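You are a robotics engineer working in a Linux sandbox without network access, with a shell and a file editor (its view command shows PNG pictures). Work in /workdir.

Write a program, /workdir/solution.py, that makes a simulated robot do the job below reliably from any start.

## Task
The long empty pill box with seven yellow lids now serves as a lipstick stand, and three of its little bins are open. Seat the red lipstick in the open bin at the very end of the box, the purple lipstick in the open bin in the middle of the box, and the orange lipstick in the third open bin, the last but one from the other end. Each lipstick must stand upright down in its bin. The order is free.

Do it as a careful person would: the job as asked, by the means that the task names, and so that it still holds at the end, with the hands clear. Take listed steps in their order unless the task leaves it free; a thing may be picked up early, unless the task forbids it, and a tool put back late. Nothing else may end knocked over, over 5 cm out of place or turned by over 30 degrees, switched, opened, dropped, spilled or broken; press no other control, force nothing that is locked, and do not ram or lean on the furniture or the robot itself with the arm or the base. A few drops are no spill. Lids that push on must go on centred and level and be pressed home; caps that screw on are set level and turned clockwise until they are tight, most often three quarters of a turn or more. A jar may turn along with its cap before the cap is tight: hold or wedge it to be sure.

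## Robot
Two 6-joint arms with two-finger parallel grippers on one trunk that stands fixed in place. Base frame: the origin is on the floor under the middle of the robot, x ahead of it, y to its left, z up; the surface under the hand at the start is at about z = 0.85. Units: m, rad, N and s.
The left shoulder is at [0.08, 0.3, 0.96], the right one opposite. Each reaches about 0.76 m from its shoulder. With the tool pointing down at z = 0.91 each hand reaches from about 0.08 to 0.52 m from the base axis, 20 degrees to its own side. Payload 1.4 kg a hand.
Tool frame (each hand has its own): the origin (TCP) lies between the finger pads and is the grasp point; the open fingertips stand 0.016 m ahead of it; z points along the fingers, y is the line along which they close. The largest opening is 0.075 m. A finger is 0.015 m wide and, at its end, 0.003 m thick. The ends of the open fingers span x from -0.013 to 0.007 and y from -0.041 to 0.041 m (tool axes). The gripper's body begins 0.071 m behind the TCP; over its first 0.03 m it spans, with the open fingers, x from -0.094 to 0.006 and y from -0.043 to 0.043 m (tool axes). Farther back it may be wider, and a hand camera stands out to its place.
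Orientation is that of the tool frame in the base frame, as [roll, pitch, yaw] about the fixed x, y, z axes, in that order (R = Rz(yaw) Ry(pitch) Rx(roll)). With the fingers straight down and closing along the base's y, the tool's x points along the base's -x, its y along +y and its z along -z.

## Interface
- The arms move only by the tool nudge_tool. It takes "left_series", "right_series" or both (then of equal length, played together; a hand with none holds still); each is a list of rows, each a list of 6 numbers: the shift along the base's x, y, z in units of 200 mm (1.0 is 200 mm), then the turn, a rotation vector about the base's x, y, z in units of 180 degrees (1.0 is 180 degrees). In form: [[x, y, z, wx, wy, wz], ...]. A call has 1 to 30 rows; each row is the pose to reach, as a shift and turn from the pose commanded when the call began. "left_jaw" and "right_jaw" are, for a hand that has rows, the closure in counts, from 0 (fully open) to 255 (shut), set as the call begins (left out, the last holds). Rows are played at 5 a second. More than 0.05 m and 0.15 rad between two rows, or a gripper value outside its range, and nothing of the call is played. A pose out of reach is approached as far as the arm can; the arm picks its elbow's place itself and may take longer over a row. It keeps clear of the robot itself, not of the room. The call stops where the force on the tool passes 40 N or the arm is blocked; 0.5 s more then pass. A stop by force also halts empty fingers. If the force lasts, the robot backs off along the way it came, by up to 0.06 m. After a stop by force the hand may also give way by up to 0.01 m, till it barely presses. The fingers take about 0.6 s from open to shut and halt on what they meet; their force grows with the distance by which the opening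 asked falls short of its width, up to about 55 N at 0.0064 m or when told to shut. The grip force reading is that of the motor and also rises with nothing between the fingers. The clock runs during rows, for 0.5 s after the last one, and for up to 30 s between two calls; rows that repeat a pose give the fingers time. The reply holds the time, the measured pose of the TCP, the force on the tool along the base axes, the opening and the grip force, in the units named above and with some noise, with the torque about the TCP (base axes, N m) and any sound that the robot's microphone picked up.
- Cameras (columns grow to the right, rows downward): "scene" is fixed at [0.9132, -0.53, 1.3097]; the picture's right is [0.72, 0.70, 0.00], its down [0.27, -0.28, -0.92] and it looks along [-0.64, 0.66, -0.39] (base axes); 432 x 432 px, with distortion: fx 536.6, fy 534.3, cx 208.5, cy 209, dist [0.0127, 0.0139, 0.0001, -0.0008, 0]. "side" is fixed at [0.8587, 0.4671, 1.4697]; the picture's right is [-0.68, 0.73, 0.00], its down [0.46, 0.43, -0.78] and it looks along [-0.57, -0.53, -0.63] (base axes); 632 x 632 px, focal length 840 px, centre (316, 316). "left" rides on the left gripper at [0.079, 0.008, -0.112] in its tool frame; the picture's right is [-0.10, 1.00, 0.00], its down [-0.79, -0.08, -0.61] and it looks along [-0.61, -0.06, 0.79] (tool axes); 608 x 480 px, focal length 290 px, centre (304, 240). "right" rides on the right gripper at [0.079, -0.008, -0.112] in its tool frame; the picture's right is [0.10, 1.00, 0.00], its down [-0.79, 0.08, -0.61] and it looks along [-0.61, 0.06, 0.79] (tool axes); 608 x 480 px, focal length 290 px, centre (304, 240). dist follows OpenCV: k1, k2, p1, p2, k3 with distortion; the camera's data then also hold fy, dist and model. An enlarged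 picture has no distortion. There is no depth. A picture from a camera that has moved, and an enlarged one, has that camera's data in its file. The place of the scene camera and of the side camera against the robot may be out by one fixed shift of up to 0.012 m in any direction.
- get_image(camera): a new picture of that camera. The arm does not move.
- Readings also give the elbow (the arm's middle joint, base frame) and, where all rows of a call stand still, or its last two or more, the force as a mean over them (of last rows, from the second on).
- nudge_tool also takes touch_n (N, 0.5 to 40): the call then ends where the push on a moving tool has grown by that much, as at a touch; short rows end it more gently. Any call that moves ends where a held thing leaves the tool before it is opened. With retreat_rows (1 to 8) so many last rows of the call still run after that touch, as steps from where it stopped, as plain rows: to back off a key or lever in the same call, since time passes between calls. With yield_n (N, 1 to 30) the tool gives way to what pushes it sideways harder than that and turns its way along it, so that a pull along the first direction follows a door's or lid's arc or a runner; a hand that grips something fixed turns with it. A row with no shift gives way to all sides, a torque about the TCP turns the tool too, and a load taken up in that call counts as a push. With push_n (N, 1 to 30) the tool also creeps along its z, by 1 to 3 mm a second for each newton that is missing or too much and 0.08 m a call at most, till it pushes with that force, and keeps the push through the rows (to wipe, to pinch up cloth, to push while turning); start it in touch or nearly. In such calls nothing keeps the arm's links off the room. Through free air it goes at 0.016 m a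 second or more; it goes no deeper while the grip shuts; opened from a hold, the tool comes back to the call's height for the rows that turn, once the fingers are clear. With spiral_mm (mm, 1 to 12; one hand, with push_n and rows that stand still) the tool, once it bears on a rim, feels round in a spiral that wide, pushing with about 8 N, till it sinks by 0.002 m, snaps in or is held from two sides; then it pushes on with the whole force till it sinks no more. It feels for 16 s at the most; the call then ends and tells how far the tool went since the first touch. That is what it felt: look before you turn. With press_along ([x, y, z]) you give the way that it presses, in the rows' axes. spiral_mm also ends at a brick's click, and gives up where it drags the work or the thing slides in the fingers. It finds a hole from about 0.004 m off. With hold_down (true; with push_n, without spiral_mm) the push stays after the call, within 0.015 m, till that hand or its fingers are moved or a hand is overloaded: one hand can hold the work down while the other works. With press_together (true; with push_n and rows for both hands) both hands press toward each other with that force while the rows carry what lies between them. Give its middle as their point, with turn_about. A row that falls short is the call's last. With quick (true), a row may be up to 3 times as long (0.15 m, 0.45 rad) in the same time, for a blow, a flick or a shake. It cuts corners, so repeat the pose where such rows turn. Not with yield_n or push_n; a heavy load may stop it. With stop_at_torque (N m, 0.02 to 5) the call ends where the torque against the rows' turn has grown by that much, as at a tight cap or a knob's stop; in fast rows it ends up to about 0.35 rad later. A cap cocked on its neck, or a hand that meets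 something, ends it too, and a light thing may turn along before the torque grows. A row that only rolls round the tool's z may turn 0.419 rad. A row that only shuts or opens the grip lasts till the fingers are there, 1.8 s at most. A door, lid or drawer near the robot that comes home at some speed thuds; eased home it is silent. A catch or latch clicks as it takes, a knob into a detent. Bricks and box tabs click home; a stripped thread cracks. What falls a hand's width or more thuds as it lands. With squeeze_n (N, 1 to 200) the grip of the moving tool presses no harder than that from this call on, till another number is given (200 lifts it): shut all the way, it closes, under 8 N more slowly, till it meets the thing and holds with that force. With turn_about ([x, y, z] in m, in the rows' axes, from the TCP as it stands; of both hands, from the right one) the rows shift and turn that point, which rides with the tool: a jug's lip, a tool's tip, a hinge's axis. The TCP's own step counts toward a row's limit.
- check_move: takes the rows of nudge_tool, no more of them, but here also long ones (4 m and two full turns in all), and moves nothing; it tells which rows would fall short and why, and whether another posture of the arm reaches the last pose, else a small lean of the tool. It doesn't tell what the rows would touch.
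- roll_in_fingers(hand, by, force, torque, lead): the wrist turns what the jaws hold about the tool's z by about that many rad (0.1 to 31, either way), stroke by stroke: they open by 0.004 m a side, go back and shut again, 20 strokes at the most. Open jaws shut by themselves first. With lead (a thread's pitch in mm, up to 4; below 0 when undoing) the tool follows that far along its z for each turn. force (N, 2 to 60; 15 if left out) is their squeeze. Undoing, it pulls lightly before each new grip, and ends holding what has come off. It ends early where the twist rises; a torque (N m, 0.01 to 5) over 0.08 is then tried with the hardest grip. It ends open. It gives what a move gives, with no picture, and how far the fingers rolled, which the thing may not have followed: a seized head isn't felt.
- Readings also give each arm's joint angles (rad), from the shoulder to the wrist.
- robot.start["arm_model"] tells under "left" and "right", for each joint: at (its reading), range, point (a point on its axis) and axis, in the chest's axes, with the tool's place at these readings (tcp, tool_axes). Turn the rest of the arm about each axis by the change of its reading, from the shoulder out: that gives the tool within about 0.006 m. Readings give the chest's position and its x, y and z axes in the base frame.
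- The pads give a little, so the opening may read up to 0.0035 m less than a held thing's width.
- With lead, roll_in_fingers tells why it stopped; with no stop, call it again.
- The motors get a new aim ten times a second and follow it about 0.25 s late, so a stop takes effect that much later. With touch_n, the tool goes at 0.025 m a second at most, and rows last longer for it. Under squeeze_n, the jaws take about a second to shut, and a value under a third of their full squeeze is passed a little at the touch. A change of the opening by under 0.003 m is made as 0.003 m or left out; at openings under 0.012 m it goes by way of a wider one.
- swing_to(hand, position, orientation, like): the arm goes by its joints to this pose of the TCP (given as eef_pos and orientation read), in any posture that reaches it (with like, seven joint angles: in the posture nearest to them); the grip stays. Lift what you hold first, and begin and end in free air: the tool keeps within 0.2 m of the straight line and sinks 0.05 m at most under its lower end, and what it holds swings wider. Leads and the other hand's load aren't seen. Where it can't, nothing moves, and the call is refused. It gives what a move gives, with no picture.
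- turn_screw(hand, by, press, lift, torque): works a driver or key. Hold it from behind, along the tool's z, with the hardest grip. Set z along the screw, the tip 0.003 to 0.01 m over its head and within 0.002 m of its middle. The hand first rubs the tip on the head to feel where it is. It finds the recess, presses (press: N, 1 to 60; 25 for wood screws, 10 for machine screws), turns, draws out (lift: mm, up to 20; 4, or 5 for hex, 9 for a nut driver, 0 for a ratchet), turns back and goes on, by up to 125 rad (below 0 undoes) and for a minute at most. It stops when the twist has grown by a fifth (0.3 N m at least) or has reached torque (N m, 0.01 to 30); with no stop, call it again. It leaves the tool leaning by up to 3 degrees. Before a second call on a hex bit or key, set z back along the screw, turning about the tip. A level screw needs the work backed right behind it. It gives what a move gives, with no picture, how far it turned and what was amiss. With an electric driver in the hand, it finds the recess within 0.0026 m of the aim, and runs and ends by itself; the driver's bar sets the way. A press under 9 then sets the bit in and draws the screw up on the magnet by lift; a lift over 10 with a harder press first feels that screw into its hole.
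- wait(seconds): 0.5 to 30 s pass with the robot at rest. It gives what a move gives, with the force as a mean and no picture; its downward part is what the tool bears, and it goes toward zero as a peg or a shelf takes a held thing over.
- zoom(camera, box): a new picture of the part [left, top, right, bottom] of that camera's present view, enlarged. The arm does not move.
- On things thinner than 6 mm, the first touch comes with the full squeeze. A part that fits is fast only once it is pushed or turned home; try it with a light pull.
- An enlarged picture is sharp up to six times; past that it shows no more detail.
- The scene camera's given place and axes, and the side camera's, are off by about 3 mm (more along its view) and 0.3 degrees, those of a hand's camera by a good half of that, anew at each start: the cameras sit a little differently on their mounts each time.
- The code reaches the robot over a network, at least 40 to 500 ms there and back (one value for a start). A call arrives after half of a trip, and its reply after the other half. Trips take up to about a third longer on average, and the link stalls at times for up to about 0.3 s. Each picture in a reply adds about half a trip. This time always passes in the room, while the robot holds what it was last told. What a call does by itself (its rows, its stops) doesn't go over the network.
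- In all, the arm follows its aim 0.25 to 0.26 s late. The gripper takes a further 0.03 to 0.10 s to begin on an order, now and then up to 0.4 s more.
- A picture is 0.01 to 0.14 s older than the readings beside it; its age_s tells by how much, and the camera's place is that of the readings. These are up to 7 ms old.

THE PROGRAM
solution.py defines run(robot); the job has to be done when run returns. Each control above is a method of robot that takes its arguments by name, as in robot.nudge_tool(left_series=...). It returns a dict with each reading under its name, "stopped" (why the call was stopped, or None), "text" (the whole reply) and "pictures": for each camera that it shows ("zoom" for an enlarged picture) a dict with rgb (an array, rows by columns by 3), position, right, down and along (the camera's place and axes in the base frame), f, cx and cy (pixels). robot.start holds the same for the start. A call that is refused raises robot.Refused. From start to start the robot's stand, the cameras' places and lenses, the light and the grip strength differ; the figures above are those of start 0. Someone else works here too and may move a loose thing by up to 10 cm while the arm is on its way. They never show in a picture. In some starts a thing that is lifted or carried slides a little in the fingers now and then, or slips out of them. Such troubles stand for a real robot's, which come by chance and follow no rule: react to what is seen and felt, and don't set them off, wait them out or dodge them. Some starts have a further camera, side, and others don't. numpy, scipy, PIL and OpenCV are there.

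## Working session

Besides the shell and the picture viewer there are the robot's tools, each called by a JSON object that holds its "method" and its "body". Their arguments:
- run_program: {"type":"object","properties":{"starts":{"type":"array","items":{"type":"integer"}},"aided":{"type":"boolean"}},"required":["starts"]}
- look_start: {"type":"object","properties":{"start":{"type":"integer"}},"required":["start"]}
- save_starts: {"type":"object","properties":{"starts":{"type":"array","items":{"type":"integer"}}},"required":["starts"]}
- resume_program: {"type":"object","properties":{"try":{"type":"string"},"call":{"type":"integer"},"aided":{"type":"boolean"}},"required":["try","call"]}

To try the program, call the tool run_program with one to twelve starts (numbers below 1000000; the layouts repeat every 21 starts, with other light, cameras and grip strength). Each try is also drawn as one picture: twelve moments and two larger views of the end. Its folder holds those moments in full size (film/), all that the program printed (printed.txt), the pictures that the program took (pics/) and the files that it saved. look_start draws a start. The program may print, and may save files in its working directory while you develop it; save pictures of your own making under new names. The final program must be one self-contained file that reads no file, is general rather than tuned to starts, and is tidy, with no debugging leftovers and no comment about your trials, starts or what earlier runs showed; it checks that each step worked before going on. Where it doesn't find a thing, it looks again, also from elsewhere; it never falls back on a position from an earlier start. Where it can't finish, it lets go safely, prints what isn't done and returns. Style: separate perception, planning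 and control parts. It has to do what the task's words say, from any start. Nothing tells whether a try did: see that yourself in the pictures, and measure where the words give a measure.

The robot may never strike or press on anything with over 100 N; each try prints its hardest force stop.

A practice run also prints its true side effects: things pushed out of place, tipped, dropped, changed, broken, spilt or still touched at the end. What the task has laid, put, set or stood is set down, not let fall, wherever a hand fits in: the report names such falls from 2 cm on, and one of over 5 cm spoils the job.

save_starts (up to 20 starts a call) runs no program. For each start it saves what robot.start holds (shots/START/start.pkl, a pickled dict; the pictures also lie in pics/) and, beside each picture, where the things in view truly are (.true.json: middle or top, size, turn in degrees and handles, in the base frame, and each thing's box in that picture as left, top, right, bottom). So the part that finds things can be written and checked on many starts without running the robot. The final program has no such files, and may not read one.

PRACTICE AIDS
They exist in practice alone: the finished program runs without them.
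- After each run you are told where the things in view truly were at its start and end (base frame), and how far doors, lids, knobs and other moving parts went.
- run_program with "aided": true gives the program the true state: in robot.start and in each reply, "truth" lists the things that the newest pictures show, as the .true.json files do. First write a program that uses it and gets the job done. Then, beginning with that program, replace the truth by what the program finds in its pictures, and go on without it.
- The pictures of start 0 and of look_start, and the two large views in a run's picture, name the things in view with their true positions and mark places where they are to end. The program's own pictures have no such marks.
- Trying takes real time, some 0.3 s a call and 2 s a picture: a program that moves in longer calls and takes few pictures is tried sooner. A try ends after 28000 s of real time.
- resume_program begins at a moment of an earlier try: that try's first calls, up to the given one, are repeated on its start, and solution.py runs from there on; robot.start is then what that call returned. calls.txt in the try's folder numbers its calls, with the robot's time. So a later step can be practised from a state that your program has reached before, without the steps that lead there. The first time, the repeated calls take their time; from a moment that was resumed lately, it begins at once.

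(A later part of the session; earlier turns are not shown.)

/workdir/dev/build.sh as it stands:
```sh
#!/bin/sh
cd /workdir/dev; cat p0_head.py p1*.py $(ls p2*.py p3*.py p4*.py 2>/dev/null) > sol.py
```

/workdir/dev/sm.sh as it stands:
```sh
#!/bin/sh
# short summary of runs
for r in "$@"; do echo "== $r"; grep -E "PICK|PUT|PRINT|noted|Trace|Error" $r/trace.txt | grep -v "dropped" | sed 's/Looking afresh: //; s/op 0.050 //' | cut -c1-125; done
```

{"method": "resume_program", "body": {"try": "028_start82", "call": 61}}

```text
start 82: the program ran to its end; ended at 372 s after 116 calls; force stops 0; side effects: none; picture: runs/033_start82/film.png
truly, at the start (base frame, m): red lipstick middle [0.48, 0.12, 0.882], turned -90.0 degrees; monday cell of the morning pill box top [0.58, 0.095, 0.853], turned -90.0 degrees; purple lipstick middle [0.48, 0.0, 0.882], turned -90.0 degrees; thursday cell of the morning pill box top [0.58, 0.0, 0.853], turned -90.0 degrees; orange lipstick middle [0.48, -0.12, 0.882], turned -90.0 degrees; saturday cell of the morning pill box top [0.58, -0.063, 0.853], turned -90.0 degrees; lipstick cap middle [0.48, -0.12, 0.899], turned -90.0 degrees; lipstick cap middle [0.48, 0.12, 0.899], turned -90.0 degrees; oils drawer middle [0.571, 0.314, 0.716], slid to 0.0 (shut 0.0, open 0.312); cuticle pusher middle [0.655, 0.298, 0.854], turned -86.0 degrees; sunday lid of the morning pill box middle [0.577, -0.095, 0.872], turned to -0.0 degrees (shut 0.0, open 115.0); battery drawer middle [0.571, -0.164, 0.716], slid to 0.0 (shut 0.0, open 0.312); monday lid of the morning pill box middle [0.611, 0.095, 0.892], turned to 115.0 degrees (shut 0.0, open 115.0); tuesday lid of the morning pill box middle [0.577, 0.064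, 0.872], turned to -0.0 degrees (shut 0.0, open 115.0); lipstick cap middle [0.48, 0.0, 0.899], turned -90.0 degrees; calcium tablet middle [0.658, -0.467, 0.857], turned -90.0 degrees
truly, at the end (base frame, m): red lipstick middle [0.585, 0.094, 0.885], turned 7.0 degrees; monday cell of the morning pill box top [0.585, 0.092, 0.853], turned -92.0 degrees; purple lipstick middle [0.583, -0.004, 0.885], turned 55.0 degrees; thursday cell of the morning pill box top [0.582, -0.003, 0.853], turned -92.0 degrees; orange lipstick middle [0.583, -0.063, 0.885], turned -88.0 degrees; saturday cell of the morning pill box top [0.58, -0.067, 0.853], turned -92.0 degrees; sunday lid of the morning pill box middle [0.576, -0.098, 0.872], turned to -0.0 degrees (shut 0.0, open 115.0); lipstick cap middle [0.585, 0.094, 0.902], turned 7.0 degrees; lipstick cap middle [0.583, -0.063, 0.902], turned -88.0 degrees; cuticle pusher middle [0.655, 0.298, 0.854], turned -86.0 degrees; rechargeable battery middle [0.672, -0.259, 0.857], turned 80.0 degrees; saturday lid of the morning pill box middle [0.611, -0.068, 0.892], turned to 115.0 degrees (shut 0.0, open 115.0); rechargeable battery middle [0.672, -0.199, 0.857], turned -82.0 degrees; rechargeable battery middle [0.688, -0.291, 0.857], turned -70.0 degrees; monday lid of the morning pill box middle [0.616, 0.091, 0.892], turned to 115.0 degrees (shut 0.0, open 115.0); rechargeable battery middle [0.688, -0.229, 0.857], turned -102.0 degrees
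truly, parts that move: oils drawer slides from 0 (shut) to 312 (open) mm: 0 at the start, 0 to 0 on the way, 0 at the end; sunday lid of the morning pill box turns from 0 (shut) to 115 (open) degrees: -0 at the start, -0 to -0 on the way, -0 at the end; battery drawer slides from 0 (shut) to 312 (open) mm: 0 at the start, 0 to 0 on the way, 0 at the end; monday lid of the morning pill box turns from 0 (shut) to 115 (open) degrees: 115 at the start, 115 to 115 on the way, 115 at the end; tuesday lid of the morning pill box turns from 0 (shut) to 115 (open) degrees: -0 at the start, -0 to -0 on the way, -0 at the end; wednesday lid of the morning pill box turns from 0 (shut) to 115 (open) degrees: -0 at the start, -0 to -0 on the way, -0 at the end; friday lid of the morning pill box turns from 0 (shut) to 115 (open) degrees: -0 at the start, -0 to -0 on the way, -0 at the end; thursday lid of the morning pill box turns from 0 (shut) to 115 (open) degrees: 115 at the start, 115 to 115 on the way, 115 at the end
287 Looking afresh: stopped in row 6 (left hand): the held thing left the tool; the commanded pose is now the measured one.
372 All three lipsticks stand in their bins.
```

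```bash
cd /workdir/dev; ./build.sh; cp sol.py ../solution.py; cmp sol.py sol_v20.py && python -m py_compile ../solution.py; grep -nE "open\(|pickle|truth|_say|development" ../solution.py; python -m pyflakes ../solution.py 2>&1 | head -5; grep -n "gains" ../solution.py; ./sm.sh ../runs/033_start82
```

```text
python3.13: No module named pyflakes
99:def white_gains(rgb):
100:    """Channel gains that make the pale, nearly grey parts of a picture neutral; glare is left out."""
139:    def __init__(self, picture, gains=None):
148:        self.gains = white_gains(rgb) if gains is None else gains
149:        self.rgb = (rgb * (self.gains / 255)).astype(np.float32)
== ../runs/033_start82
 125.6 #5   noted red [577.5 88.0 858.6] [0.4 -0.0 0.9]
 125.6 #5   noted purple [567.7 -19.3 879.2] [-0.3 0.9 0.1]
 125.6 #5   noted orange [581.8 -65.3 853.0] [0.0 -0.0 1.0]
 125.6 #5 PICK red left lean 60 th 36 az -20 at [577.5 88.0 858.6] ax [0.4 -0.0 0.9] sc 2.05
 136.6 #8 PICK red left lean 80 th 53 az -3 at [578.9 84.1 857.5] ax [0.5 -0.0 0.9] sc 2.61
 158.0 #18 PUT red left lean 79 th 11 az 44 at [464.7 194.7 860.4] ax [-0.7 -0.7 0.0] sc 1.52
 183.8 #32 PICK purple right lean 60 th 52 az -16 at [569.8 -23.4 878.9] ax [-0.3 0.9 0.1] sc 1.16
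 203.6 #37 PICK purple left lean 55 th 47 az -29 at [561.5 -17.4 877.7] ax [-0.3 1.0 0.1] sc 0.26
 236.5 #49 PUT purple left lean 49 th 49 az -13 at [581.9 -11.4 853.0] ax [-0.0 -0.0 1.0] sc 3.47
 258.4 #61 PICK red left lean 55 th 35 az 44 at [468.1 192.8 860.4] ax [-0.7 -0.7 0.0] sc 1.60
 269.5 #65 PICK red left lean 55 th 35 az 44 at [470.9 193.6 860.4] ax [-0.7 -0.7 0.0] sc 1.57
 286.8 #74 PRINT stopped in row 6 (left hand): the held thing left the tool; the commanded pose is now the measured one.
 299.2 #81   noted red [464.7 194.3 860.4] [-0.7 -0.7 0.0]
 299.2 #81 PICK red left lean 55 th 35 az 47 at [464.7 194.3 860.4] ax [-0.7 -0.7 0.0] sc 1.76
 313.1 #85 PICK red left lean 55 th 35 az 44 at [468.1 188.7 860.4] ax [-0.7 -0.7 -0.0] sc 1.65
 330.9 #95 PUT red left lean 55 th 55 az -13 at [585.5 78.3 853.0] ax [0.0 0.0 1.0] sc 3.47
 371.9 #116 PRINT All three lipsticks stand in their bins.
```

{"method": "run_program", "body": {"starts": [112,113,114,115,116,117,118,119,120,121,122,123]}}

```text
start 112: the program ran to its end; ended at 175 s after 97 calls; force stops 0; side effects: none; picture: runs/034_start112/film.png
truly, at the start (base frame, m): red lipstick middle [0.53, 0.12, 0.882], turned -90.0 degrees; monday cell of the morning pill box top [0.63, 0.095, 0.853], turned -90.0 degrees; purple lipstick middle [0.53, 0.0, 0.882], turned -90.0 degrees; thursday cell of the morning pill box top [0.63, 0.0, 0.853], turned -90.0 degrees; orange lipstick middle [0.53, -0.12, 0.882], turned -90.0 degrees; saturday cell of the morning pill box top [0.63, -0.063, 0.853], turned -90.0 degrees; lipstick cap middle [0.53, 0.12, 0.899], turned -90.0 degrees; lipstick cap middle [0.53, -0.12, 0.899], turned -90.0 degrees; oils drawer middle [0.621,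 0.314, 0.716], slid to 0.0 (shut 0.0, open 0.312); sunday lid of the morning pill box middle [0.627, -0.095, 0.872], turned to -0.0 degrees (shut 0.0, open 115.0); cuticle pusher middle [0.705, 0.298, 0.854], turned -86.0 degrees; battery drawer middle [0.621, -0.164, 0.716], slid to 0.0 (shut 0.0, open 0.312); lipstick cap middle [0.53, 0.0, 0.899], turned -90.0 degrees; tuesday lid of the morning pill box middle [0.627, 0.064, 0.872], turned to -0.0 degrees (shut 0.0, open 115.0); monday lid of the morning pill box middle [0.661, 0.095, 0.892], turned to 115.0 degrees (shut 0.0, open 115.0); wednesday lid of the morning pill box middle [0.627, 0.032, 0.872], turned to -0.0 degrees (shut 0.0, open 115.0)
truly, at the end (base frame, m): red lipstick middle [0.628, 0.096, 0.885], turned -79.0 degrees; monday cell of the morning pill box top [0.63, 0.095, 0.853], turned -90.0 degrees; purple lipstick middle [0.632, 0.002, 0.885], turned -80.0 degrees; thursday cell of the morning pill box top [0.63, 0.0, 0.853], turned -90.0 degrees; orange lipstick middle [0.629, -0.062, 0.885], turned -90.0 degrees; saturday cell of the morning pill box top [0.63, -0.063, 0.853], turned -90.0 degrees; lipstick cap middle [0.628, 0.096, 0.902], turned -79.0 degrees; sunday lid of the morning pill box middle [0.627, -0.095, 0.872], turned to -0.0 degrees (shut 0.0, open 115.0); lipstick cap middle [0.629, -0.062, 0.902], turned -90.0 degrees; cuticle pusher middle [0.705, 0.298, 0.854], turned -86.0 degrees; monday lid of the morning pill box middle [0.661, 0.095, 0.892], turned to 115.0 degrees (shut 0.0, open 115.0); tuesday lid of the morning pill box middle [0.627, 0.064, 0.872], turned to -0.0 degrees (shut 0.0, open 115.0); rechargeable battery middle [0.722, -0.259, 0.857], turned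 80.0 degrees; saturday lid of the morning pill box middle [0.661, -0.063, 0.892], turned to 115.0 degrees (shut 0.0, open 115.0); rechargeable battery middle [0.722, -0.199, 0.857], turned -82.0 degrees; rechargeable battery middle [0.738, -0.291, 0.857], turned -70.0 degrees
truly, parts that move: oils drawer slides from 0 (shut) to 312 (open) mm: 0 at the start, 0 to 0 on the way, 0 at the end; sunday lid of the morning pill box turns from 0 (shut) to 115 (open) degrees: -0 at the start, -0 to -0 on the way, -0 at the end; battery drawer slides from 0 (shut) to 312 (open) mm: 0 at the start, 0 to 0 on the way, 0 at the end; tuesday lid of the morning pill box turns from 0 (shut) to 115 (open) degrees: -0 at the start, -0 to -0 on the way, -0 at the end; monday lid of the morning pill box turns from 0 (shut) to 115 (open) degrees: 115 at the start, 115 to 115 on the way, 115 at the end; wednesday lid of the morning pill box turns from 0 (shut) to 115 (open) degrees: -0 at the start, -0 to -0 on the way, -0 at the end; friday lid of the morning pill box turns from 0 (shut) to 115 (open) degrees: -0 at the start, -0 to -0 on the way, -0 at the end; saturday lid of the morning pill box turns from 0 (shut) to 115 (open) degrees: 115 at the start, 115 to 115 on the way, 115 at the end
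All three lipsticks stand in their bins.

start 113: the program ran to its end; ended at 167 s after 82 calls; force stops 0; side effects: none; picture: runs/034_start113/film.png
truly, at the start (base frame, m): red lipstick middle [0.48, 0.12, 0.882], turned -90.0 degrees; monday cell of the morning pill box top [0.58, 0.095, 0.853], turned -90.0 degrees; purple lipstick middle [0.48, 0.0, 0.882], turned -90.0 degrees; thursday cell of the morning pill box top [0.58, 0.0, 0.853], turned -90.0 degrees; orange lipstick middle [0.48, -0.12, 0.882], turned -90.0 degrees; saturday cell of the morning pill box top [0.58, -0.063, 0.853], turned -90.0 degrees; lipstick cap middle [0.48, -0.12, 0.899], turned -90.0 degrees; lipstick cap middle [0.48, 0.12, 0.899], turned -90.0 degrees; oils drawer middle [0.571, 0.314, 0.716], slid to 0.0 (shut 0.0, open 0.312); cuticle pusher middle [0.655, 0.298, 0.854], turned -86.0 degrees; sunday lid of the morning pill box middle [0.577, -0.095, 0.872], turned to -0.0 degrees (shut 0.0, open 115.0); battery drawer middle [0.571, -0.164, 0.716], slid to 0.0 (shut 0.0, open 0.312); rechargeable battery middle [0.672, -0.199, 0.857], turned -82.0 degrees; monday lid of the morning pill box middle [0.611, 0.095, 0.892], turned to 115.0 degrees (shut 0.0, open 115.0); tuesday lid of the morning pill box middle [0.577, 0.064, 0.872], turned to -0.0 degrees (shut 0.0, open 115.0); lipstick cap middle [0.48, 0.0, 0.899], turned -90.0 degrees
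truly, at the end (base frame, m): red lipstick middle [0.573, 0.097, 0.885], turned -86.0 degrees; monday cell of the morning pill box top [0.58, 0.095, 0.853], turned -90.0 degrees; purple lipstick middle [0.582, 0.001, 0.885], turned -70.0 degrees; thursday cell of the morning pill box top [0.58, 0.0, 0.853], turned -90.0 degrees; orange lipstick middle [0.579, -0.063, 0.885], turned -109.0 degrees; saturday cell of the morning pill box top [0.58, -0.063, 0.853], turned -90.0 degrees; lipstick cap middle [0.573, 0.097, 0.902], turned -86.0 degrees; cuticle pusher middle [0.655, 0.298, 0.854], turned -86.0 degrees; sunday lid of the morning pill box middle [0.576, -0.095, 0.872], turned to -0.0 degrees (shut 0.0, open 115.0); monday lid of the morning pill box middle [0.611, 0.095, 0.892], turned to 115.0 degrees (shut 0.0, open 115.0); lipstick cap middle [0.579, -0.063, 0.902], turned -109.0 degrees; tuesday lid of the morning pill box middle [0.576, 0.064, 0.872], turned to -0.0 degrees (shut 0.0, open 115.0); rechargeable battery middle [0.672, -0.259, 0.857], turned 80.0 degrees; rechargeable battery middle [0.688, -0.291, 0.857], turned -70.0 degrees; rechargeable battery middle [0.672, -0.199, 0.857], turned -82.0 degrees; rechargeable battery middle [0.688, -0.229, 0.857], turned -102.0 degrees
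truly, parts that move: oils drawer slides from 0 (shut) to 312 (open) mm: 0 at the start, 0 to 0 on the way, 0 at the end; sunday lid of the morning pill box turns from 0 (shut) to 115 (open) degrees: -0 at the start, -0 to -0 on the way, -0 at the end; battery drawer slides from 0 (shut) to 312 (open) mm: 0 at the start, 0 to 0 on the way, 0 at the end; monday lid of the morning pill box turns from 0 (shut) to 115 (open) degrees: 115 at the start, 115 to 115 on the way, 115 at the end; tuesday lid of the morning pill box turns from 0 (shut) to 115 (open) degrees: -0 at the start, -0 to -0 on the way, -0 at the end; saturday lid of the morning pill box turns from 0 (shut) to 115 (open) degrees: 115 at the start, 115 to 115 on the way, 115 at the end; friday lid of the morning pill box turns from 0 (shut) to 115 (open) degrees: -0 at the start, -0 to -0 on the way, -0 at the end; wednesday lid of the morning pill box turns from 0 (shut) to 115 (open) degrees: -0 at the start, -0 to -0 on the way, -0 at the end
All three lipsticks stand in their bins.

start 114: the program ran to its end; ended at 163 s after 85 calls; force stops 0; side effects: none; picture: runs/034_start114/film.png
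truly, at the start (base frame, m): red lipstick middle [0.48, 0.17, 0.882], turned -90.0 degrees; monday cell of the morning pill box top [0.58, 0.145, 0.853], turned -90.0 degrees; purple lipstick middle [0.48, 0.05, 0.882], turned -90.0 degrees; thursday cell of the morning pill box top [0.58, 0.05, 0.853], turned -90.0 degrees; orange lipstick middle [0.48, -0.07, 0.882], turned -90.0 degrees; saturday cell of the morning pill box top [0.58, -0.013, 0.853], turned -90.0 degrees; lipstick cap middle [0.48, 0.17, 0.899], turned -90.0 degrees; lipstick cap middle [0.48, -0.07, 0.899], turned -90.0 degrees; oils drawer middle [0.571, 0.364, 0.716], slid to 0.0 (shut 0.0, open 0.312); tuesday lid of the morning pill box middle [0.577, 0.114, 0.872], turned to -0.0 degrees (shut 0.0, open 115.0); monday lid of the evening pill box middle [0.466, -0.555, 0.872], turned to -0.0 degrees (shut 0.0, open 115.0); monday lid of the morning pill box middle [0.611, 0.145, 0.892], turned to 115.0 degrees (shut 0.0, open 115.0); cuticle pusher middle [0.655, 0.348, 0.854], turned -86.0 degrees; lipstick cap middle [0.48, 0.05, 0.899], turned -90.0 degrees; wednesday lid of the morning pill box middle [0.577, 0.082, 0.872], turned to -0.0 degrees (shut 0.0, open 115.0); tuesday lid of the evening pill box middle [0.466, -0.586, 0.872], turned to -0.0 degrees (shut 0.0, open 115.0)
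truly, at the end (base frame, m): red lipstick middle [0.58, 0.146, 0.885], turned -79.0 degrees; monday cell of the morning pill box top [0.58, 0.145, 0.853], turned -90.0 degrees; purple lipstick middle [0.577, 0.053, 0.885], turned -69.0 degrees; thursday cell of the morning pill box top [0.58, 0.05, 0.853], turned -90.0 degrees; orange lipstick middle [0.58, -0.012, 0.885], turned -109.0 degrees; saturday cell of the morning pill box top [0.58, -0.013, 0.853], turned -90.0 degrees; lipstick cap middle [0.58, 0.146, 0.902], turned -79.0 degrees; monday lid of the morning pill box middle [0.611, 0.145, 0.892], turned to 115.0 degrees (shut 0.0, open 115.0); tuesday lid of the morning pill box middle [0.577, 0.114, 0.872], turned to -0.0 degrees (shut 0.0, open 115.0); cuticle pusher middle [0.655, 0.348, 0.854], turned -86.0 degrees; wednesday lid of the morning pill box middle [0.577, 0.082, 0.872], turned to -0.0 degrees (shut 0.0, open 115.0); lipstick cap middle [0.577, 0.053, 0.902], turned -69.0 degrees; monday lid of the evening pill box middle [0.466, -0.555, 0.872], turned to -0.0 degrees (shut 0.0, open 115.0); rechargeable battery middle [0.672, -0.209, 0.857], turned 80.0 degrees; sunday lid of the morning pill box middle [0.577, -0.045, 0.872], turned to -0.0 degrees (shut 0.0, open 115.0); toothbrush switch middle [0.724, 0.19, 0.947], slid to -0.0 (shut 0.0, open 0.008)
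truly, parts that move: oils drawer slides from 0 (shut) to 312 (open) mm: 0 at the start, 0 to 0 on the way, 0 at the end; tuesday lid of the morning pill box turns from 0 (shut) to 115 (open) degrees: -0 at the start, -0 to -0 on the way, -0 at the end; monday lid of the evening pill box turns from 0 (shut) to 115 (open) degrees: -0 at the start, -0 to -0 on the way, -0 at the end; monday lid of the morning pill box turns from 0 (shut) to 115 (open) degrees: 115 at the start, 115 to 115 on the way, 115 at the end; wednesday lid of the morning pill box turns from 0 (shut) to 115 (open) degrees: -0 at the start, -0 to -0 on the way, -0 at the end; tuesday lid of the evening pill box turns from 0 (shut) to 115 (open) degrees: -0 at the start, -0 to -0 on the way, -0 at the end; battery drawer slides from 0 (shut) to 312 (open) mm: 0 at the start, 0 to 0 on the way, 0 at the end; sunday lid of the morning pill box turns from 0 (shut) to 115 (open) degrees: -0 at the start, -0 to -0 on the way, -0 at the end
All three lipsticks stand in their bins.

start 115: the program ran to its end; ended at 189 s after 88 calls; force stops 0; side effects: none; picture: runs/034_start115/film.png
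truly, at the start (base frame, m): red lipstick middle [0.53, 0.12, 0.882], turned -90.0 degrees; monday cell of the morning pill box top [0.63, 0.095, 0.853], turned -90.0 degrees; purple lipstick middle [0.53, 0.0, 0.882], turned -90.0 degrees; thursday cell of the morning pill box top [0.63, 0.0, 0.853], turned -90.0 degrees; orange lipstick middle [0.53, -0.12, 0.882], turned -90.0 degrees; saturday cell of the morning pill box top [0.63, -0.063, 0.853], turned -90.0 degrees; lipstick cap middle [0.53, 0.12, 0.899], turned -90.0 degrees; lipstick cap middle [0.53, -0.12, 0.899], turned -90.0 degrees; oils drawer middle [0.621, 0.314, 0.716], slid to 0.0 (shut 0.0, open 0.312); sunday lid of the morning pill box middle [0.627, -0.095, 0.872], turned to -0.0 degrees (shut 0.0, open 115.0); cuticle pusher middle [0.705, 0.298, 0.854], turned -86.0 degrees; battery drawer middle [0.621, -0.164, 0.716], slid to 0.0 (shut 0.0, open 0.312); lipstick cap middle [0.53, 0.0, 0.899], turned -90.0 degrees; tuesday lid of the morning pill box middle [0.627, 0.064, 0.872], turned to -0.0 degrees (shut 0.0, open 115.0); monday lid of the morning pill box middle [0.661, 0.095, 0.892], turned to 115.0 degrees (shut 0.0, open 115.0); wednesday lid of the morning pill box middle [0.627, 0.032, 0.872], turned to -0.0 degrees (shut 0.0, open 115.0)
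truly, at the end (base frame, m): red lipstick middle [0.632, 0.095, 0.885], turned -79.0 degrees; monday cell of the morning pill box top [0.63, 0.095, 0.853], turned -90.0 degrees; purple lipstick middle [0.63, -0.002, 0.885], turned -86.0 degrees; thursday cell of the morning pill box top [0.63, 0.0, 0.853], turned -90.0 degrees; orange lipstick middle [0.629, -0.063, 0.885], turned -100.0 degrees; saturday cell of the morning pill box top [0.63, -0.063, 0.853], turned -90.0 degrees; sunday lid of the morning pill box middle [0.627, -0.095, 0.872], turned to -0.0 degrees (shut 0.0, open 115.0); lipstick cap middle [0.629, -0.063, 0.902], turned -100.0 degrees; lipstick cap middle [0.632, 0.095, 0.902], turned -79.0 degrees; cuticle pusher middle [0.705, 0.298, 0.854], turned -86.0 degrees; saturday lid of the morning pill box middle [0.661, -0.063, 0.892], turned to 115.0 degrees (shut 0.0, open 115.0); rechargeable battery middle [0.722, -0.259, 0.857], turned 80.0 degrees; monday lid of the morning pill box middle [0.661, 0.095, 0.892], turned to 115.0 degrees (shut 0.0, open 115.0); tuesday lid of the morning pill box middle [0.627, 0.064, 0.872], turned to -0.0 degrees (shut 0.0, open 115.0); friday lid of the morning pill box middle [0.627, -0.032, 0.872], turned to -0.0 degrees (shut 0.0, open 115.0); rechargeable battery middle [0.722, -0.199, 0.857], turned -82.0 degrees
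truly, parts that move: oils drawer slides from 0 (shut) to 312 (open) mm: 0 at the start, 0 to 0 on the way, 0 at the end; sunday lid of the morning pill box turns from 0 (shut) to 115 (open) degrees: -0 at the start, -0 to -0 on the way, -0 at the end; battery drawer slides from 0 (shut) to 312 (open) mm: 0 at the start, 0 to 0 on the way, 0 at the end; tuesday lid of the morning pill box turns from 0 (shut) to 115 (open) degrees: -0 at the start, -0 to -0 on the way, -0 at the end; monday lid of the morning pill box turns from 0 (shut) to 115 (open) degrees: 115 at the start, 115 to 115 on the way, 115 at the end; wednesday lid of the morning pill box turns from 0 (shut) to 115 (open) degrees: -0 at the start, -0 to -0 on the way, -0 at the end; friday lid of the morning pill box turns from 0 (shut) to 115 (open) degrees: -0 at the start, -0 to -0 on the way, -0 at the end; saturday lid of the morning pill box turns from 0 (shut) to 115 (open) degrees: 115 at the start, 115 to 115 on the way, 115 at the end
All three lipsticks stand in their bins.

start 116: the program ran to its end; ended at 154 s after 80 calls; force stops 0; side effects: none; picture: runs/034_start116/film.png
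truly, at the start (base frame, m): red lipstick middle [0.48, 0.12, 0.882], turned -90.0 degrees; monday cell of the morning pill box top [0.58, 0.095, 0.853], turned -90.0 degrees; purple lipstick middle [0.48, 0.0, 0.882], turned -90.0 degrees; thursday cell of the morning pill box top [0.58, 0.0, 0.853], turned -90.0 degrees; orange lipstick middle [0.48, -0.12, 0.882], turned -90.0 degrees; saturday cell of the morning pill box top [0.58, -0.063, 0.853], turned -90.0 degrees; lipstick cap middle [0.48, -0.12, 0.899], turned -90.0 degrees; lipstick cap middle [0.48, 0.12, 0.899], turned -90.0 degrees; oils drawer middle [0.571, 0.314, 0.716], slid to 0.0 (shut 0.0, open 0.312); cuticle pusher middle [0.655, 0.298, 0.854], turned -86.0 degrees; sunday lid of the morning pill box middle [0.577, -0.095, 0.872], turned to -0.0 degrees (shut 0.0, open 115.0); rechargeable battery middle [0.672, -0.259, 0.857], turned 80.0 degrees; battery drawer middle [0.571, -0.164, 0.716], slid to 0.0 (shut 0.0, open 0.312); rechargeable battery middle [0.688, -0.291, 0.857], turned -70.0 degrees; rechargeable battery middle [0.672, -0.199, 0.857], turned -82.0 degrees; monday lid of the morning pill box middle [0.611, 0.095, 0.892], turned to 115.0 degrees (shut 0.0, open 115.0)
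truly, at the end (base frame, m): red lipstick middle [0.576, 0.097, 0.885], turned -79.0 degrees; monday cell of the morning pill box top [0.58, 0.095, 0.853], turned -90.0 degrees; purple lipstick middle [0.579, 0.001, 0.885], turned -111.0 degrees; thursday cell of the morning pill box top [0.58, 0.0, 0.853], turned -90.0 degrees; orange lipstick middle [0.58, -0.062, 0.885], turned -101.0 degrees; saturday cell of the morning pill box top [0.58, -0.063, 0.853], turned -90.0 degrees; lipstick cap middle [0.576, 0.097, 0.902], turned -79.0 degrees; cuticle pusher middle [0.655, 0.298, 0.854], turned -86.0 degrees; sunday lid of the morning pill box middle [0.577, -0.095, 0.872], turned to -0.0 degrees (shut 0.0, open 115.0); lipstick cap middle [0.58, -0.062, 0.902], turned -101.0 degrees; monday lid of the morning pill box middle [0.611, 0.095, 0.892], turned to 115.0 degrees (shut 0.0, open 115.0); rechargeable battery middle [0.672, -0.259, 0.857], turned 80.0 degrees; tuesday lid of the morning pill box middle [0.577, 0.064, 0.872], turned to -0.0 degrees (shut 0.0, open 115.0); rechargeable battery middle [0.672, -0.199, 0.857], turned -82.0 degrees; rechargeable battery middle [0.688, -0.291, 0.857], turned -70.0 degrees; saturday lid of the morning pill box middle [0.611, -0.063, 0.892], turned to 115.0 degrees (shut 0.0, open 115.0)
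truly, parts that move: oils drawer slides from 0 (shut) to 312 (open) mm: 0 at the start, 0 to 0 on the way, 0 at the end; sunday lid of the morning pill box turns from 0 (shut) to 115 (open) degrees: -0 at the start, -0 to -0 on the way, -0 at the end; battery drawer slides from 0 (shut) to 312 (open) mm: 0 at the start, 0 to 0 on the way, 0 at the end; monday lid of the morning pill box turns from 0 (shut) to 115 (open) degrees: 115 at the start, 115 to 115 on the way, 115 at the end; monday lid of the evening pill box turns from 0 (shut) to 115 (open) degrees: -0 at the start, -0 to -0 on the way, -0 at the end; saturday lid of the morning pill box turns from 0 (shut) to 115 (open) degrees: 115 at the start, 115 to 115 on the way, 115 at the end; tuesday lid of the morning pill box turns from 0 (shut) to 115 (open) degrees: -0 at the start, -0 to -0 on the way, -0 at the end; wednesday lid of the morning pill box turns from 0 (shut) to 115 (open) degrees: -0 at the start, -0 to -0 on the way, -0 at the end
All three lipsticks stand in their bins.

start 117: the program ran to its end; ended at 396 s after 182 calls; force stops 0; side effects: none; picture: runs/034_start117/film.png
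truly, at the start (base frame, m): red lipstick middle [0.48, 0.17, 0.882], turned -90.0 degrees; monday cell of the morning pill box top [0.58, 0.145, 0.853], turned -90.0 degrees; purple lipstick middle [0.48, 0.05, 0.882], turned -90.0 degrees; thursday cell of the morning pill box top [0.58, 0.05, 0.853], turned -90.0 degrees; orange lipstick middle [0.48, -0.07, 0.882], turned -90.0 degrees; saturday cell of the morning pill box top [0.58, -0.013, 0.853], turned -90.0 degrees; lipstick cap middle [0.48, 0.17, 0.899], turned -90.0 degrees; lipstick cap middle [0.48, -0.07, 0.899], turned -90.0 degrees; oils drawer middle [0.571, 0.364, 0.716], slid to 0.0 (shut 0.0, open 0.312); tuesday lid of the morning pill box middle [0.577, 0.114, 0.872], turned to -0.0 degrees (shut 0.0, open 115.0); monday lid of the evening pill box middle [0.466, -0.555, 0.872], turned to -0.0 degrees (shut 0.0, open 115.0); lipstick cap middle [0.48, 0.05, 0.899], turned -90.0 degrees; monday lid of the morning pill box middle [0.611, 0.145, 0.892], turned to 115.0 degrees (shut 0.0, open 115.0); cuticle pusher middle [0.655, 0.348, 0.854], turned -86.0 degrees; wednesday lid of the morning pill box middle [0.577, 0.082, 0.872], turned to -0.0 degrees (shut 0.0, open 115.0); tuesday lid of the evening pill box middle [0.466, -0.586, 0.872], turned to -0.0 degrees (shut 0.0, open 115.0)
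truly, at the end (base frame, m): red lipstick middle [0.579, 0.145, 0.885], turned -72.0 degrees; monday cell of the morning pill box top [0.58, 0.145, 0.853], turned -90.0 degrees; purple lipstick middle [0.582, 0.051, 0.885], turned 162.0 degrees; thursday cell of the morning pill box top [0.58, 0.05, 0.853], turned -90.0 degrees; orange lipstick middle [0.578, -0.012, 0.885], turned -110.0 degrees; saturday cell of the morning pill box top [0.58, -0.013, 0.853], turned -90.0 degrees; lipstick cap middle [0.579, 0.145, 0.902], turned -72.0 degrees; monday lid of the morning pill box middle [0.611, 0.145, 0.892], turned to 115.0 degrees (shut 0.0, open 115.0); tuesday lid of the morning pill box middle [0.577, 0.113, 0.872], turned to -0.0 degrees (shut 0.0, open 115.0); wednesday lid of the morning pill box middle [0.577, 0.082, 0.872], turned to -0.0 degrees (shut 0.0, open 115.0); monday lid of the evening pill box middle [0.466, -0.555, 0.872], turned to -0.0 degrees (shut 0.0, open 115.0); cuticle pusher middle [0.655, 0.348, 0.854], turned -86.0 degrees; lipstick cap middle [0.582, 0.051, 0.902], turned 162.0 degrees; rechargeable battery middle [0.672, -0.209, 0.857], turned 80.0 degrees; calcium tablet middle [0.658, -0.417, 0.857], turned -90.0 degrees; toothbrush switch middle [0.724, 0.19, 0.947], slid to -0.0 (shut 0.0, open 0.008)
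truly, parts that move: oils drawer slides from 0 (shut) to 312 (open) mm: 0 at the start, 0 to 0 on the way, 0 at the end; tuesday lid of the morning pill box turns from 0 (shut) to 115 (open) degrees: -0 at the start, -0 to -0 on the way, -0 at the end; monday lid of the evening pill box turns from 0 (shut) to 115 (open) degrees: -0 at the start, -0 to -0 on the way, -0 at the end; monday lid of the morning pill box turns from 0 (shut) to 115 (open) degrees: 115 at the start, 115 to 115 on the way, 115 at the end; wednesday lid of the morning pill box turns from 0 (shut) to 115 (open) degrees: -0 at the start, -0 to -0 on the way, -0 at the end; tuesday lid of the evening pill box turns from 0 (shut) to 115 (open) degrees: -0 at the start, -0 to -0 on the way, -0 at the end; battery drawer slides from 0 (shut) to 312 (open) mm: 0 at the start, 0 to 0 on the way, 0 at the end; sunday lid of the morning pill box turns from 0 (shut) to 115 (open) degrees: -0 at the start, -0 to -0 on the way, -0 at the end
Looking afresh: stopped in row 9 (left hand): the held thing left the tool; the commanded pose is now the measured one.
Looking afresh: stopped in row 9 (right hand): the held thing left the tool; the commanded pose is now the measured one.
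Looking afresh: stopped in row 9 (right hand): the held thing left the tool; the commanded pose is now the measured one.
All three lipsticks stand in their bins.

start 118: the program ran to its end; ended at 158 s after 86 calls; force stops 0; side effects: none; picture: runs/034_start118/film.png
truly, at the start (base frame, m): red lipstick middle [0.53, 0.12, 0.882], turned -90.0 degrees; monday cell of the morning pill box top [0.63, 0.095, 0.853], turned -90.0 degrees; purple lipstick middle [0.53, 0.0, 0.882], turned -90.0 degrees; thursday cell of the morning pill box top [0.63, 0.0, 0.853], turned -90.0 degrees; orange lipstick middle [0.53, -0.12, 0.882], turned -90.0 degrees; saturday cell of the morning pill box top [0.63, -0.063, 0.853], turned -90.0 degrees; lipstick cap middle [0.53, 0.12, 0.899], turned -90.0 degrees; lipstick cap middle [0.53, -0.12, 0.899], turned -90.0 degrees; oils drawer middle [0.621, 0.314, 0.716], slid to 0.0 (shut 0.0, open 0.312); cuticle pusher middle [0.705, 0.298, 0.854], turned -86.0 degrees; sunday lid of the morning pill box middle [0.627, -0.095, 0.872], turned to -0.0 degrees (shut 0.0, open 115.0); battery drawer middle [0.621, -0.164, 0.716], slid to 0.0 (shut 0.0, open 0.312); rechargeable battery middle [0.722, -0.259, 0.857], turned 80.0 degrees; lipstick cap middle [0.53, 0.0, 0.899], turned -90.0 degrees; tuesday lid of the morning pill box middle [0.627, 0.064, 0.872], turned to -0.0 degrees (shut 0.0, open 115.0); monday lid of the morning pill box middle [0.661, 0.095, 0.892], turned to 115.0 degrees (shut 0.0, open 115.0)
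truly, at the end (base frame, m): red lipstick middle [0.63, 0.097, 0.885], turned -80.0 degrees; monday cell of the morning pill box top [0.63, 0.095, 0.853], turned -90.0 degrees; purple lipstick middle [0.628, 0.002, 0.885], turned -90.0 degrees; thursday cell of the morning pill box top [0.63, 0.0, 0.853], turned -90.0 degrees; orange lipstick middle [0.63, -0.062, 0.885], turned -106.0 degrees; saturday cell of the morning pill box top [0.63, -0.063, 0.853], turned -90.0 degrees; lipstick cap middle [0.63, 0.097, 0.902], turned -80.0 degrees; sunday lid of the morning pill box middle [0.627, -0.095, 0.872], turned to -0.0 degrees (shut 0.0, open 115.0); lipstick cap middle [0.63, -0.062, 0.902], turned -106.0 degrees; cuticle pusher middle [0.705, 0.298, 0.854], turned -86.0 degrees; monday lid of the morning pill box middle [0.661, 0.095, 0.892], turned to 115.0 degrees (shut 0.0, open 115.0); rechargeable battery middle [0.722, -0.259, 0.857], turned 80.0 degrees; tuesday lid of the morning pill box middle [0.627, 0.063, 0.872], turned to -0.0 degrees (shut 0.0, open 115.0); saturday lid of the morning pill box middle [0.661, -0.063, 0.892], turned to 115.0 degrees (shut 0.0, open 115.0); rechargeable battery middle [0.722, -0.199, 0.857], turned -82.0 degrees; rechargeable battery middle [0.738, -0.291, 0.857], turned -70.0 degrees
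truly, parts that move: oils drawer slides from 0 (shut) to 312 (open) mm: 0 at the start, 0 to 0 on the way, 0 at the end; sunday lid of the morning pill box turns from 0 (shut) to 115 (open) degrees: -0 at the start, -0 to -0 on the way, -0 at the end; battery drawer slides from 0 (shut) to 312 (open) mm: 0 at the start, 0 to 0 on the way, 0 at the end; tuesday lid of the morning pill box turns from 0 (shut) to 115 (open) degrees: -0 at the start, -0 to -0 on the way, -0 at the end; monday lid of the morning pill box turns from 0 (shut) to 115 (open) degrees: 115 at the start, 115 to 115 on the way, 115 at the end; saturday lid of the morning pill box turns from 0 (shut) to 115 (open) degrees: 115 at the start, 115 to 115 on the way, 115 at the end; monday lid of the evening pill box turns from 0 (shut) to 115 (open) degrees: -0 at the start, -0 to -0 on the way, -0 at the end; wednesday lid of the morning pill box turns from 0 (shut) to 115 (open) degrees: -0 at the start, -0 to -0 on the way, -0 at the end
All three lipsticks stand in their bins.

start 119: the program ran to its end; ended at 190 s after 79 calls; force stops 0; side effects: none; picture: runs/034_start119/film.png
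truly, at the start (base frame, m): red lipstick middle [0.48, 0.12, 0.882], turned -90.0 degrees; monday cell of the morning pill box top [0.58, 0.095, 0.853], turned -90.0 degrees; purple lipstick middle [0.48, 0.0, 0.882], turned -90.0 degrees; thursday cell of the morning pill box top [0.58, 0.0, 0.853], turned -90.0 degrees; orange lipstick middle [0.48, -0.12, 0.882], turned -90.0 degrees; saturday cell of the morning pill box top [0.58, -0.063, 0.853], turned -90.0 degrees; lipstick cap middle [0.48, 0.12, 0.899], turned -90.0 degrees; lipstick cap middle [0.48, -0.12, 0.899], turned -90.0 degrees; oils drawer middle [0.571, 0.314, 0.716], slid to 0.0 (shut 0.0, open 0.312); cuticle pusher middle [0.655, 0.298, 0.854], turned -86.0 degrees; sunday lid of the morning pill box middle [0.577, -0.095, 0.872], turned to -0.0 degrees (shut 0.0, open 115.0); battery drawer middle [0.571, -0.164, 0.716], slid to 0.0 (shut 0.0, open 0.312); monday lid of the morning pill box middle [0.611, 0.095, 0.892], turned to 115.0 degrees (shut 0.0, open 115.0); tuesday lid of the morning pill box middle [0.577, 0.064, 0.872], turned to -0.0 degrees (shut 0.0, open 115.0); monday lid of the evening pill box middle [0.466, -0.605, 0.872], turned to -0.0 degrees (shut 0.0, open 115.0); lipstick cap middle [0.48, 0.0, 0.899], turned -90.0 degrees
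truly, at the end (base frame, m): red lipstick middle [0.577, 0.097, 0.885], turned -70.0 degrees; monday cell of the morning pill box top [0.58, 0.095, 0.853], turned -90.0 degrees; purple lipstick middle [0.582, 0.0, 0.885], turned -110.0 degrees; thursday cell of the morning pill box top [0.58, 0.0, 0.853], turned -90.0 degrees; orange lipstick middle [0.579, -0.063, 0.885], turned -100.0 degrees; saturday cell of the morning pill box top [0.58, -0.063, 0.853], turned -90.0 degrees; lipstick cap middle [0.577, 0.097, 0.902], turned -70.0 degrees; sunday lid of the morning pill box middle [0.577, -0.095, 0.872], turned to -0.0 degrees (shut 0.0, open 115.0); lipstick cap middle [0.579, -0.063, 0.902], turned -100.0 degrees; cuticle pusher middle [0.655, 0.298, 0.854], turned -86.0 degrees; monday lid of the morning pill box middle [0.611, 0.095, 0.892], turned to 115.0 degrees (shut 0.0, open 115.0); rechargeable battery middle [0.672, -0.259, 0.857], turned 80.0 degrees; tuesday lid of the morning pill box middle [0.577, 0.063, 0.872], turned to -0.0 degrees (shut 0.0, open 115.0); rechargeable battery middle [0.672, -0.199, 0.857], turned -82.0 degrees; saturday lid of the morning pill box middle [0.611, -0.063, 0.892], turned to 115.0 degrees (shut 0.0, open 115.0); rechargeable battery middle [0.688, -0.291, 0.857], turned -70.0 degrees
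truly, parts that move: oils drawer slides from 0 (shut) to 312 (open) mm: 0 at the start, 0 to 0 on the way, 0 at the end; sunday lid of the morning pill box turns from 0 (shut) to 115 (open) degrees: -0 at the start, -0 to -0 on the way, -0 at the end; battery drawer slides from 0 (shut) to 312 (open) mm: 0 at the start, 0 to 0 on the way, 0 at the end; monday lid of the morning pill box turns from 0 (shut) to 115 (open) degrees: 115 at the start, 115 to 115 on the way, 115 at the end; tuesday lid of the morning pill box turns from 0 (shut) to 115 (open) degrees: -0 at the start, -0 to -0 on the way, -0 at the end; monday lid of the evening pill box turns from 0 (shut) to 115 (open) degrees: -0 at the start, -0 to -0 on the way, -0 at the end; saturday lid of the morning pill box turns from 0 (shut) to 115 (open) degrees: 115 at the start, 115 to 115 on the way, 115 at the end; friday lid of the morning pill box turns from 0 (shut) to 115 (open) degrees: -0 at the start, -0 to -0 on the way, -0 at the end
All three lipsticks stand in their bins.

start 120: the program ran to its end; ended at 184 s after 100 calls; force stops 0; side effects: none; picture: runs/034_start120/film.png
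truly, at the start (base frame, m): red lipstick middle [0.53, 0.12, 0.882], turned -90.0 degrees; monday cell of the morning pill box top [0.63, 0.095, 0.853], turned -90.0 degrees; purple lipstick middle [0.53, 0.0, 0.882], turned -90.0 degrees; thursday cell of the morning pill box top [0.63, 0.0, 0.853], turned -90.0 degrees; orange lipstick middle [0.53, -0.12, 0.882], turned -90.0 degrees; saturday cell of the morning pill box top [0.63, -0.063, 0.853], turned -90.0 degrees; lipstick cap middle [0.53, 0.12, 0.899], turned -90.0 degrees; lipstick cap middle [0.53, -0.12, 0.899], turned -90.0 degrees; oils drawer middle [0.621, 0.314, 0.716], slid to 0.0 (shut 0.0, open 0.312); cuticle pusher middle [0.705, 0.298, 0.854], turned -86.0 degrees; sunday lid of the morning pill box middle [0.627, -0.095, 0.872], turned to -0.0 degrees (shut 0.0, open 115.0); battery drawer middle [0.621, -0.164, 0.716], slid to 0.0 (shut 0.0, open 0.312); monday lid of the evening pill box middle [0.516, -0.605, 0.872], turned to -0.0 degrees (shut 0.0, open 115.0); lipstick cap middle [0.53, 0.0, 0.899], turned -90.0 degrees; rechargeable battery middle [0.722, -0.259, 0.857], turned 80.0 degrees; tuesday lid of the morning pill box middle [0.627, 0.064, 0.872], turned to -0.0 degrees (shut 0.0, open 115.0)
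truly, at the end (base frame, m): red lipstick middle [0.633, 0.095, 0.885], turned -80.0 degrees; monday cell of the morning pill box top [0.63, 0.095, 0.853], turned -90.0 degrees; purple lipstick middle [0.632, 0.002, 0.885], turned -87.0 degrees; thursday cell of the morning pill box top [0.63, 0.0, 0.853], turned -90.0 degrees; orange lipstick middle [0.632, -0.064, 0.885], turned -90.0 degrees; saturday cell of the morning pill box top [0.63, -0.063, 0.853], turned -90.0 degrees; lipstick cap middle [0.633, 0.095, 0.902], turned -80.0 degrees; sunday lid of the morning pill box middle [0.627, -0.095, 0.872], turned to -0.0 degrees (shut 0.0, open 115.0); lipstick cap middle [0.632, -0.064, 0.902], turned -90.0 degrees; monday lid of the morning pill box middle [0.661, 0.095, 0.892], turned to 115.0 degrees (shut 0.0, open 115.0); tuesday lid of the morning pill box middle [0.627, 0.063, 0.872], turned to -0.0 degrees (shut 0.0, open 115.0); cuticle pusher middle [0.705, 0.298, 0.854], turned -86.0 degrees; rechargeable battery middle [0.722, -0.259, 0.857], turned 80.0 degrees; saturday lid of the morning pill box middle [0.661, -0.063, 0.892], turned to 115.0 degrees (shut 0.0, open 115.0); rechargeable battery middle [0.722, -0.199, 0.857], turned -82.0 degrees; rechargeable battery middle [0.738, -0.291, 0.857], turned -70.0 degrees
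truly, parts that move: oils drawer slides from 0 (shut) to 312 (open) mm: 0 at the start, 0 to 0 on the way, 0 at the end; sunday lid of the morning pill box turns from 0 (shut) to 115 (open) degrees: -0 at the start, -0 to -0 on the way, -0 at the end; battery drawer slides from 0 (shut) to 312 (open) mm: 0 at the start, 0 to 0 on the way, 0 at the end; monday lid of the evening pill box turns from 0 (shut) to 115 (open) degrees: -0 at the start, -0 to -0 on the way, -0 at the end; tuesday lid of the morning pill box turns from 0 (shut) to 115 (open) degrees: -0 at the start, -0 to -0 on the way, -0 at the end; monday lid of the morning pill box turns from 0 (shut) to 115 (open) degrees: 115 at the start, 115 to 115 on the way, 115 at the end; wednesday lid of the morning pill box turns from 0 (shut) to 115 (open) degrees: -0 at the start, -0 to -0 on the way, -0 at the end; saturday lid of the morning pill box turns from 0 (shut) to 115 (open) degrees: 115 at the start, 115 to 115 on the way, 115 at the end
Looking afresh: the orange lipstick has moved.
All three lipsticks stand in their bins.

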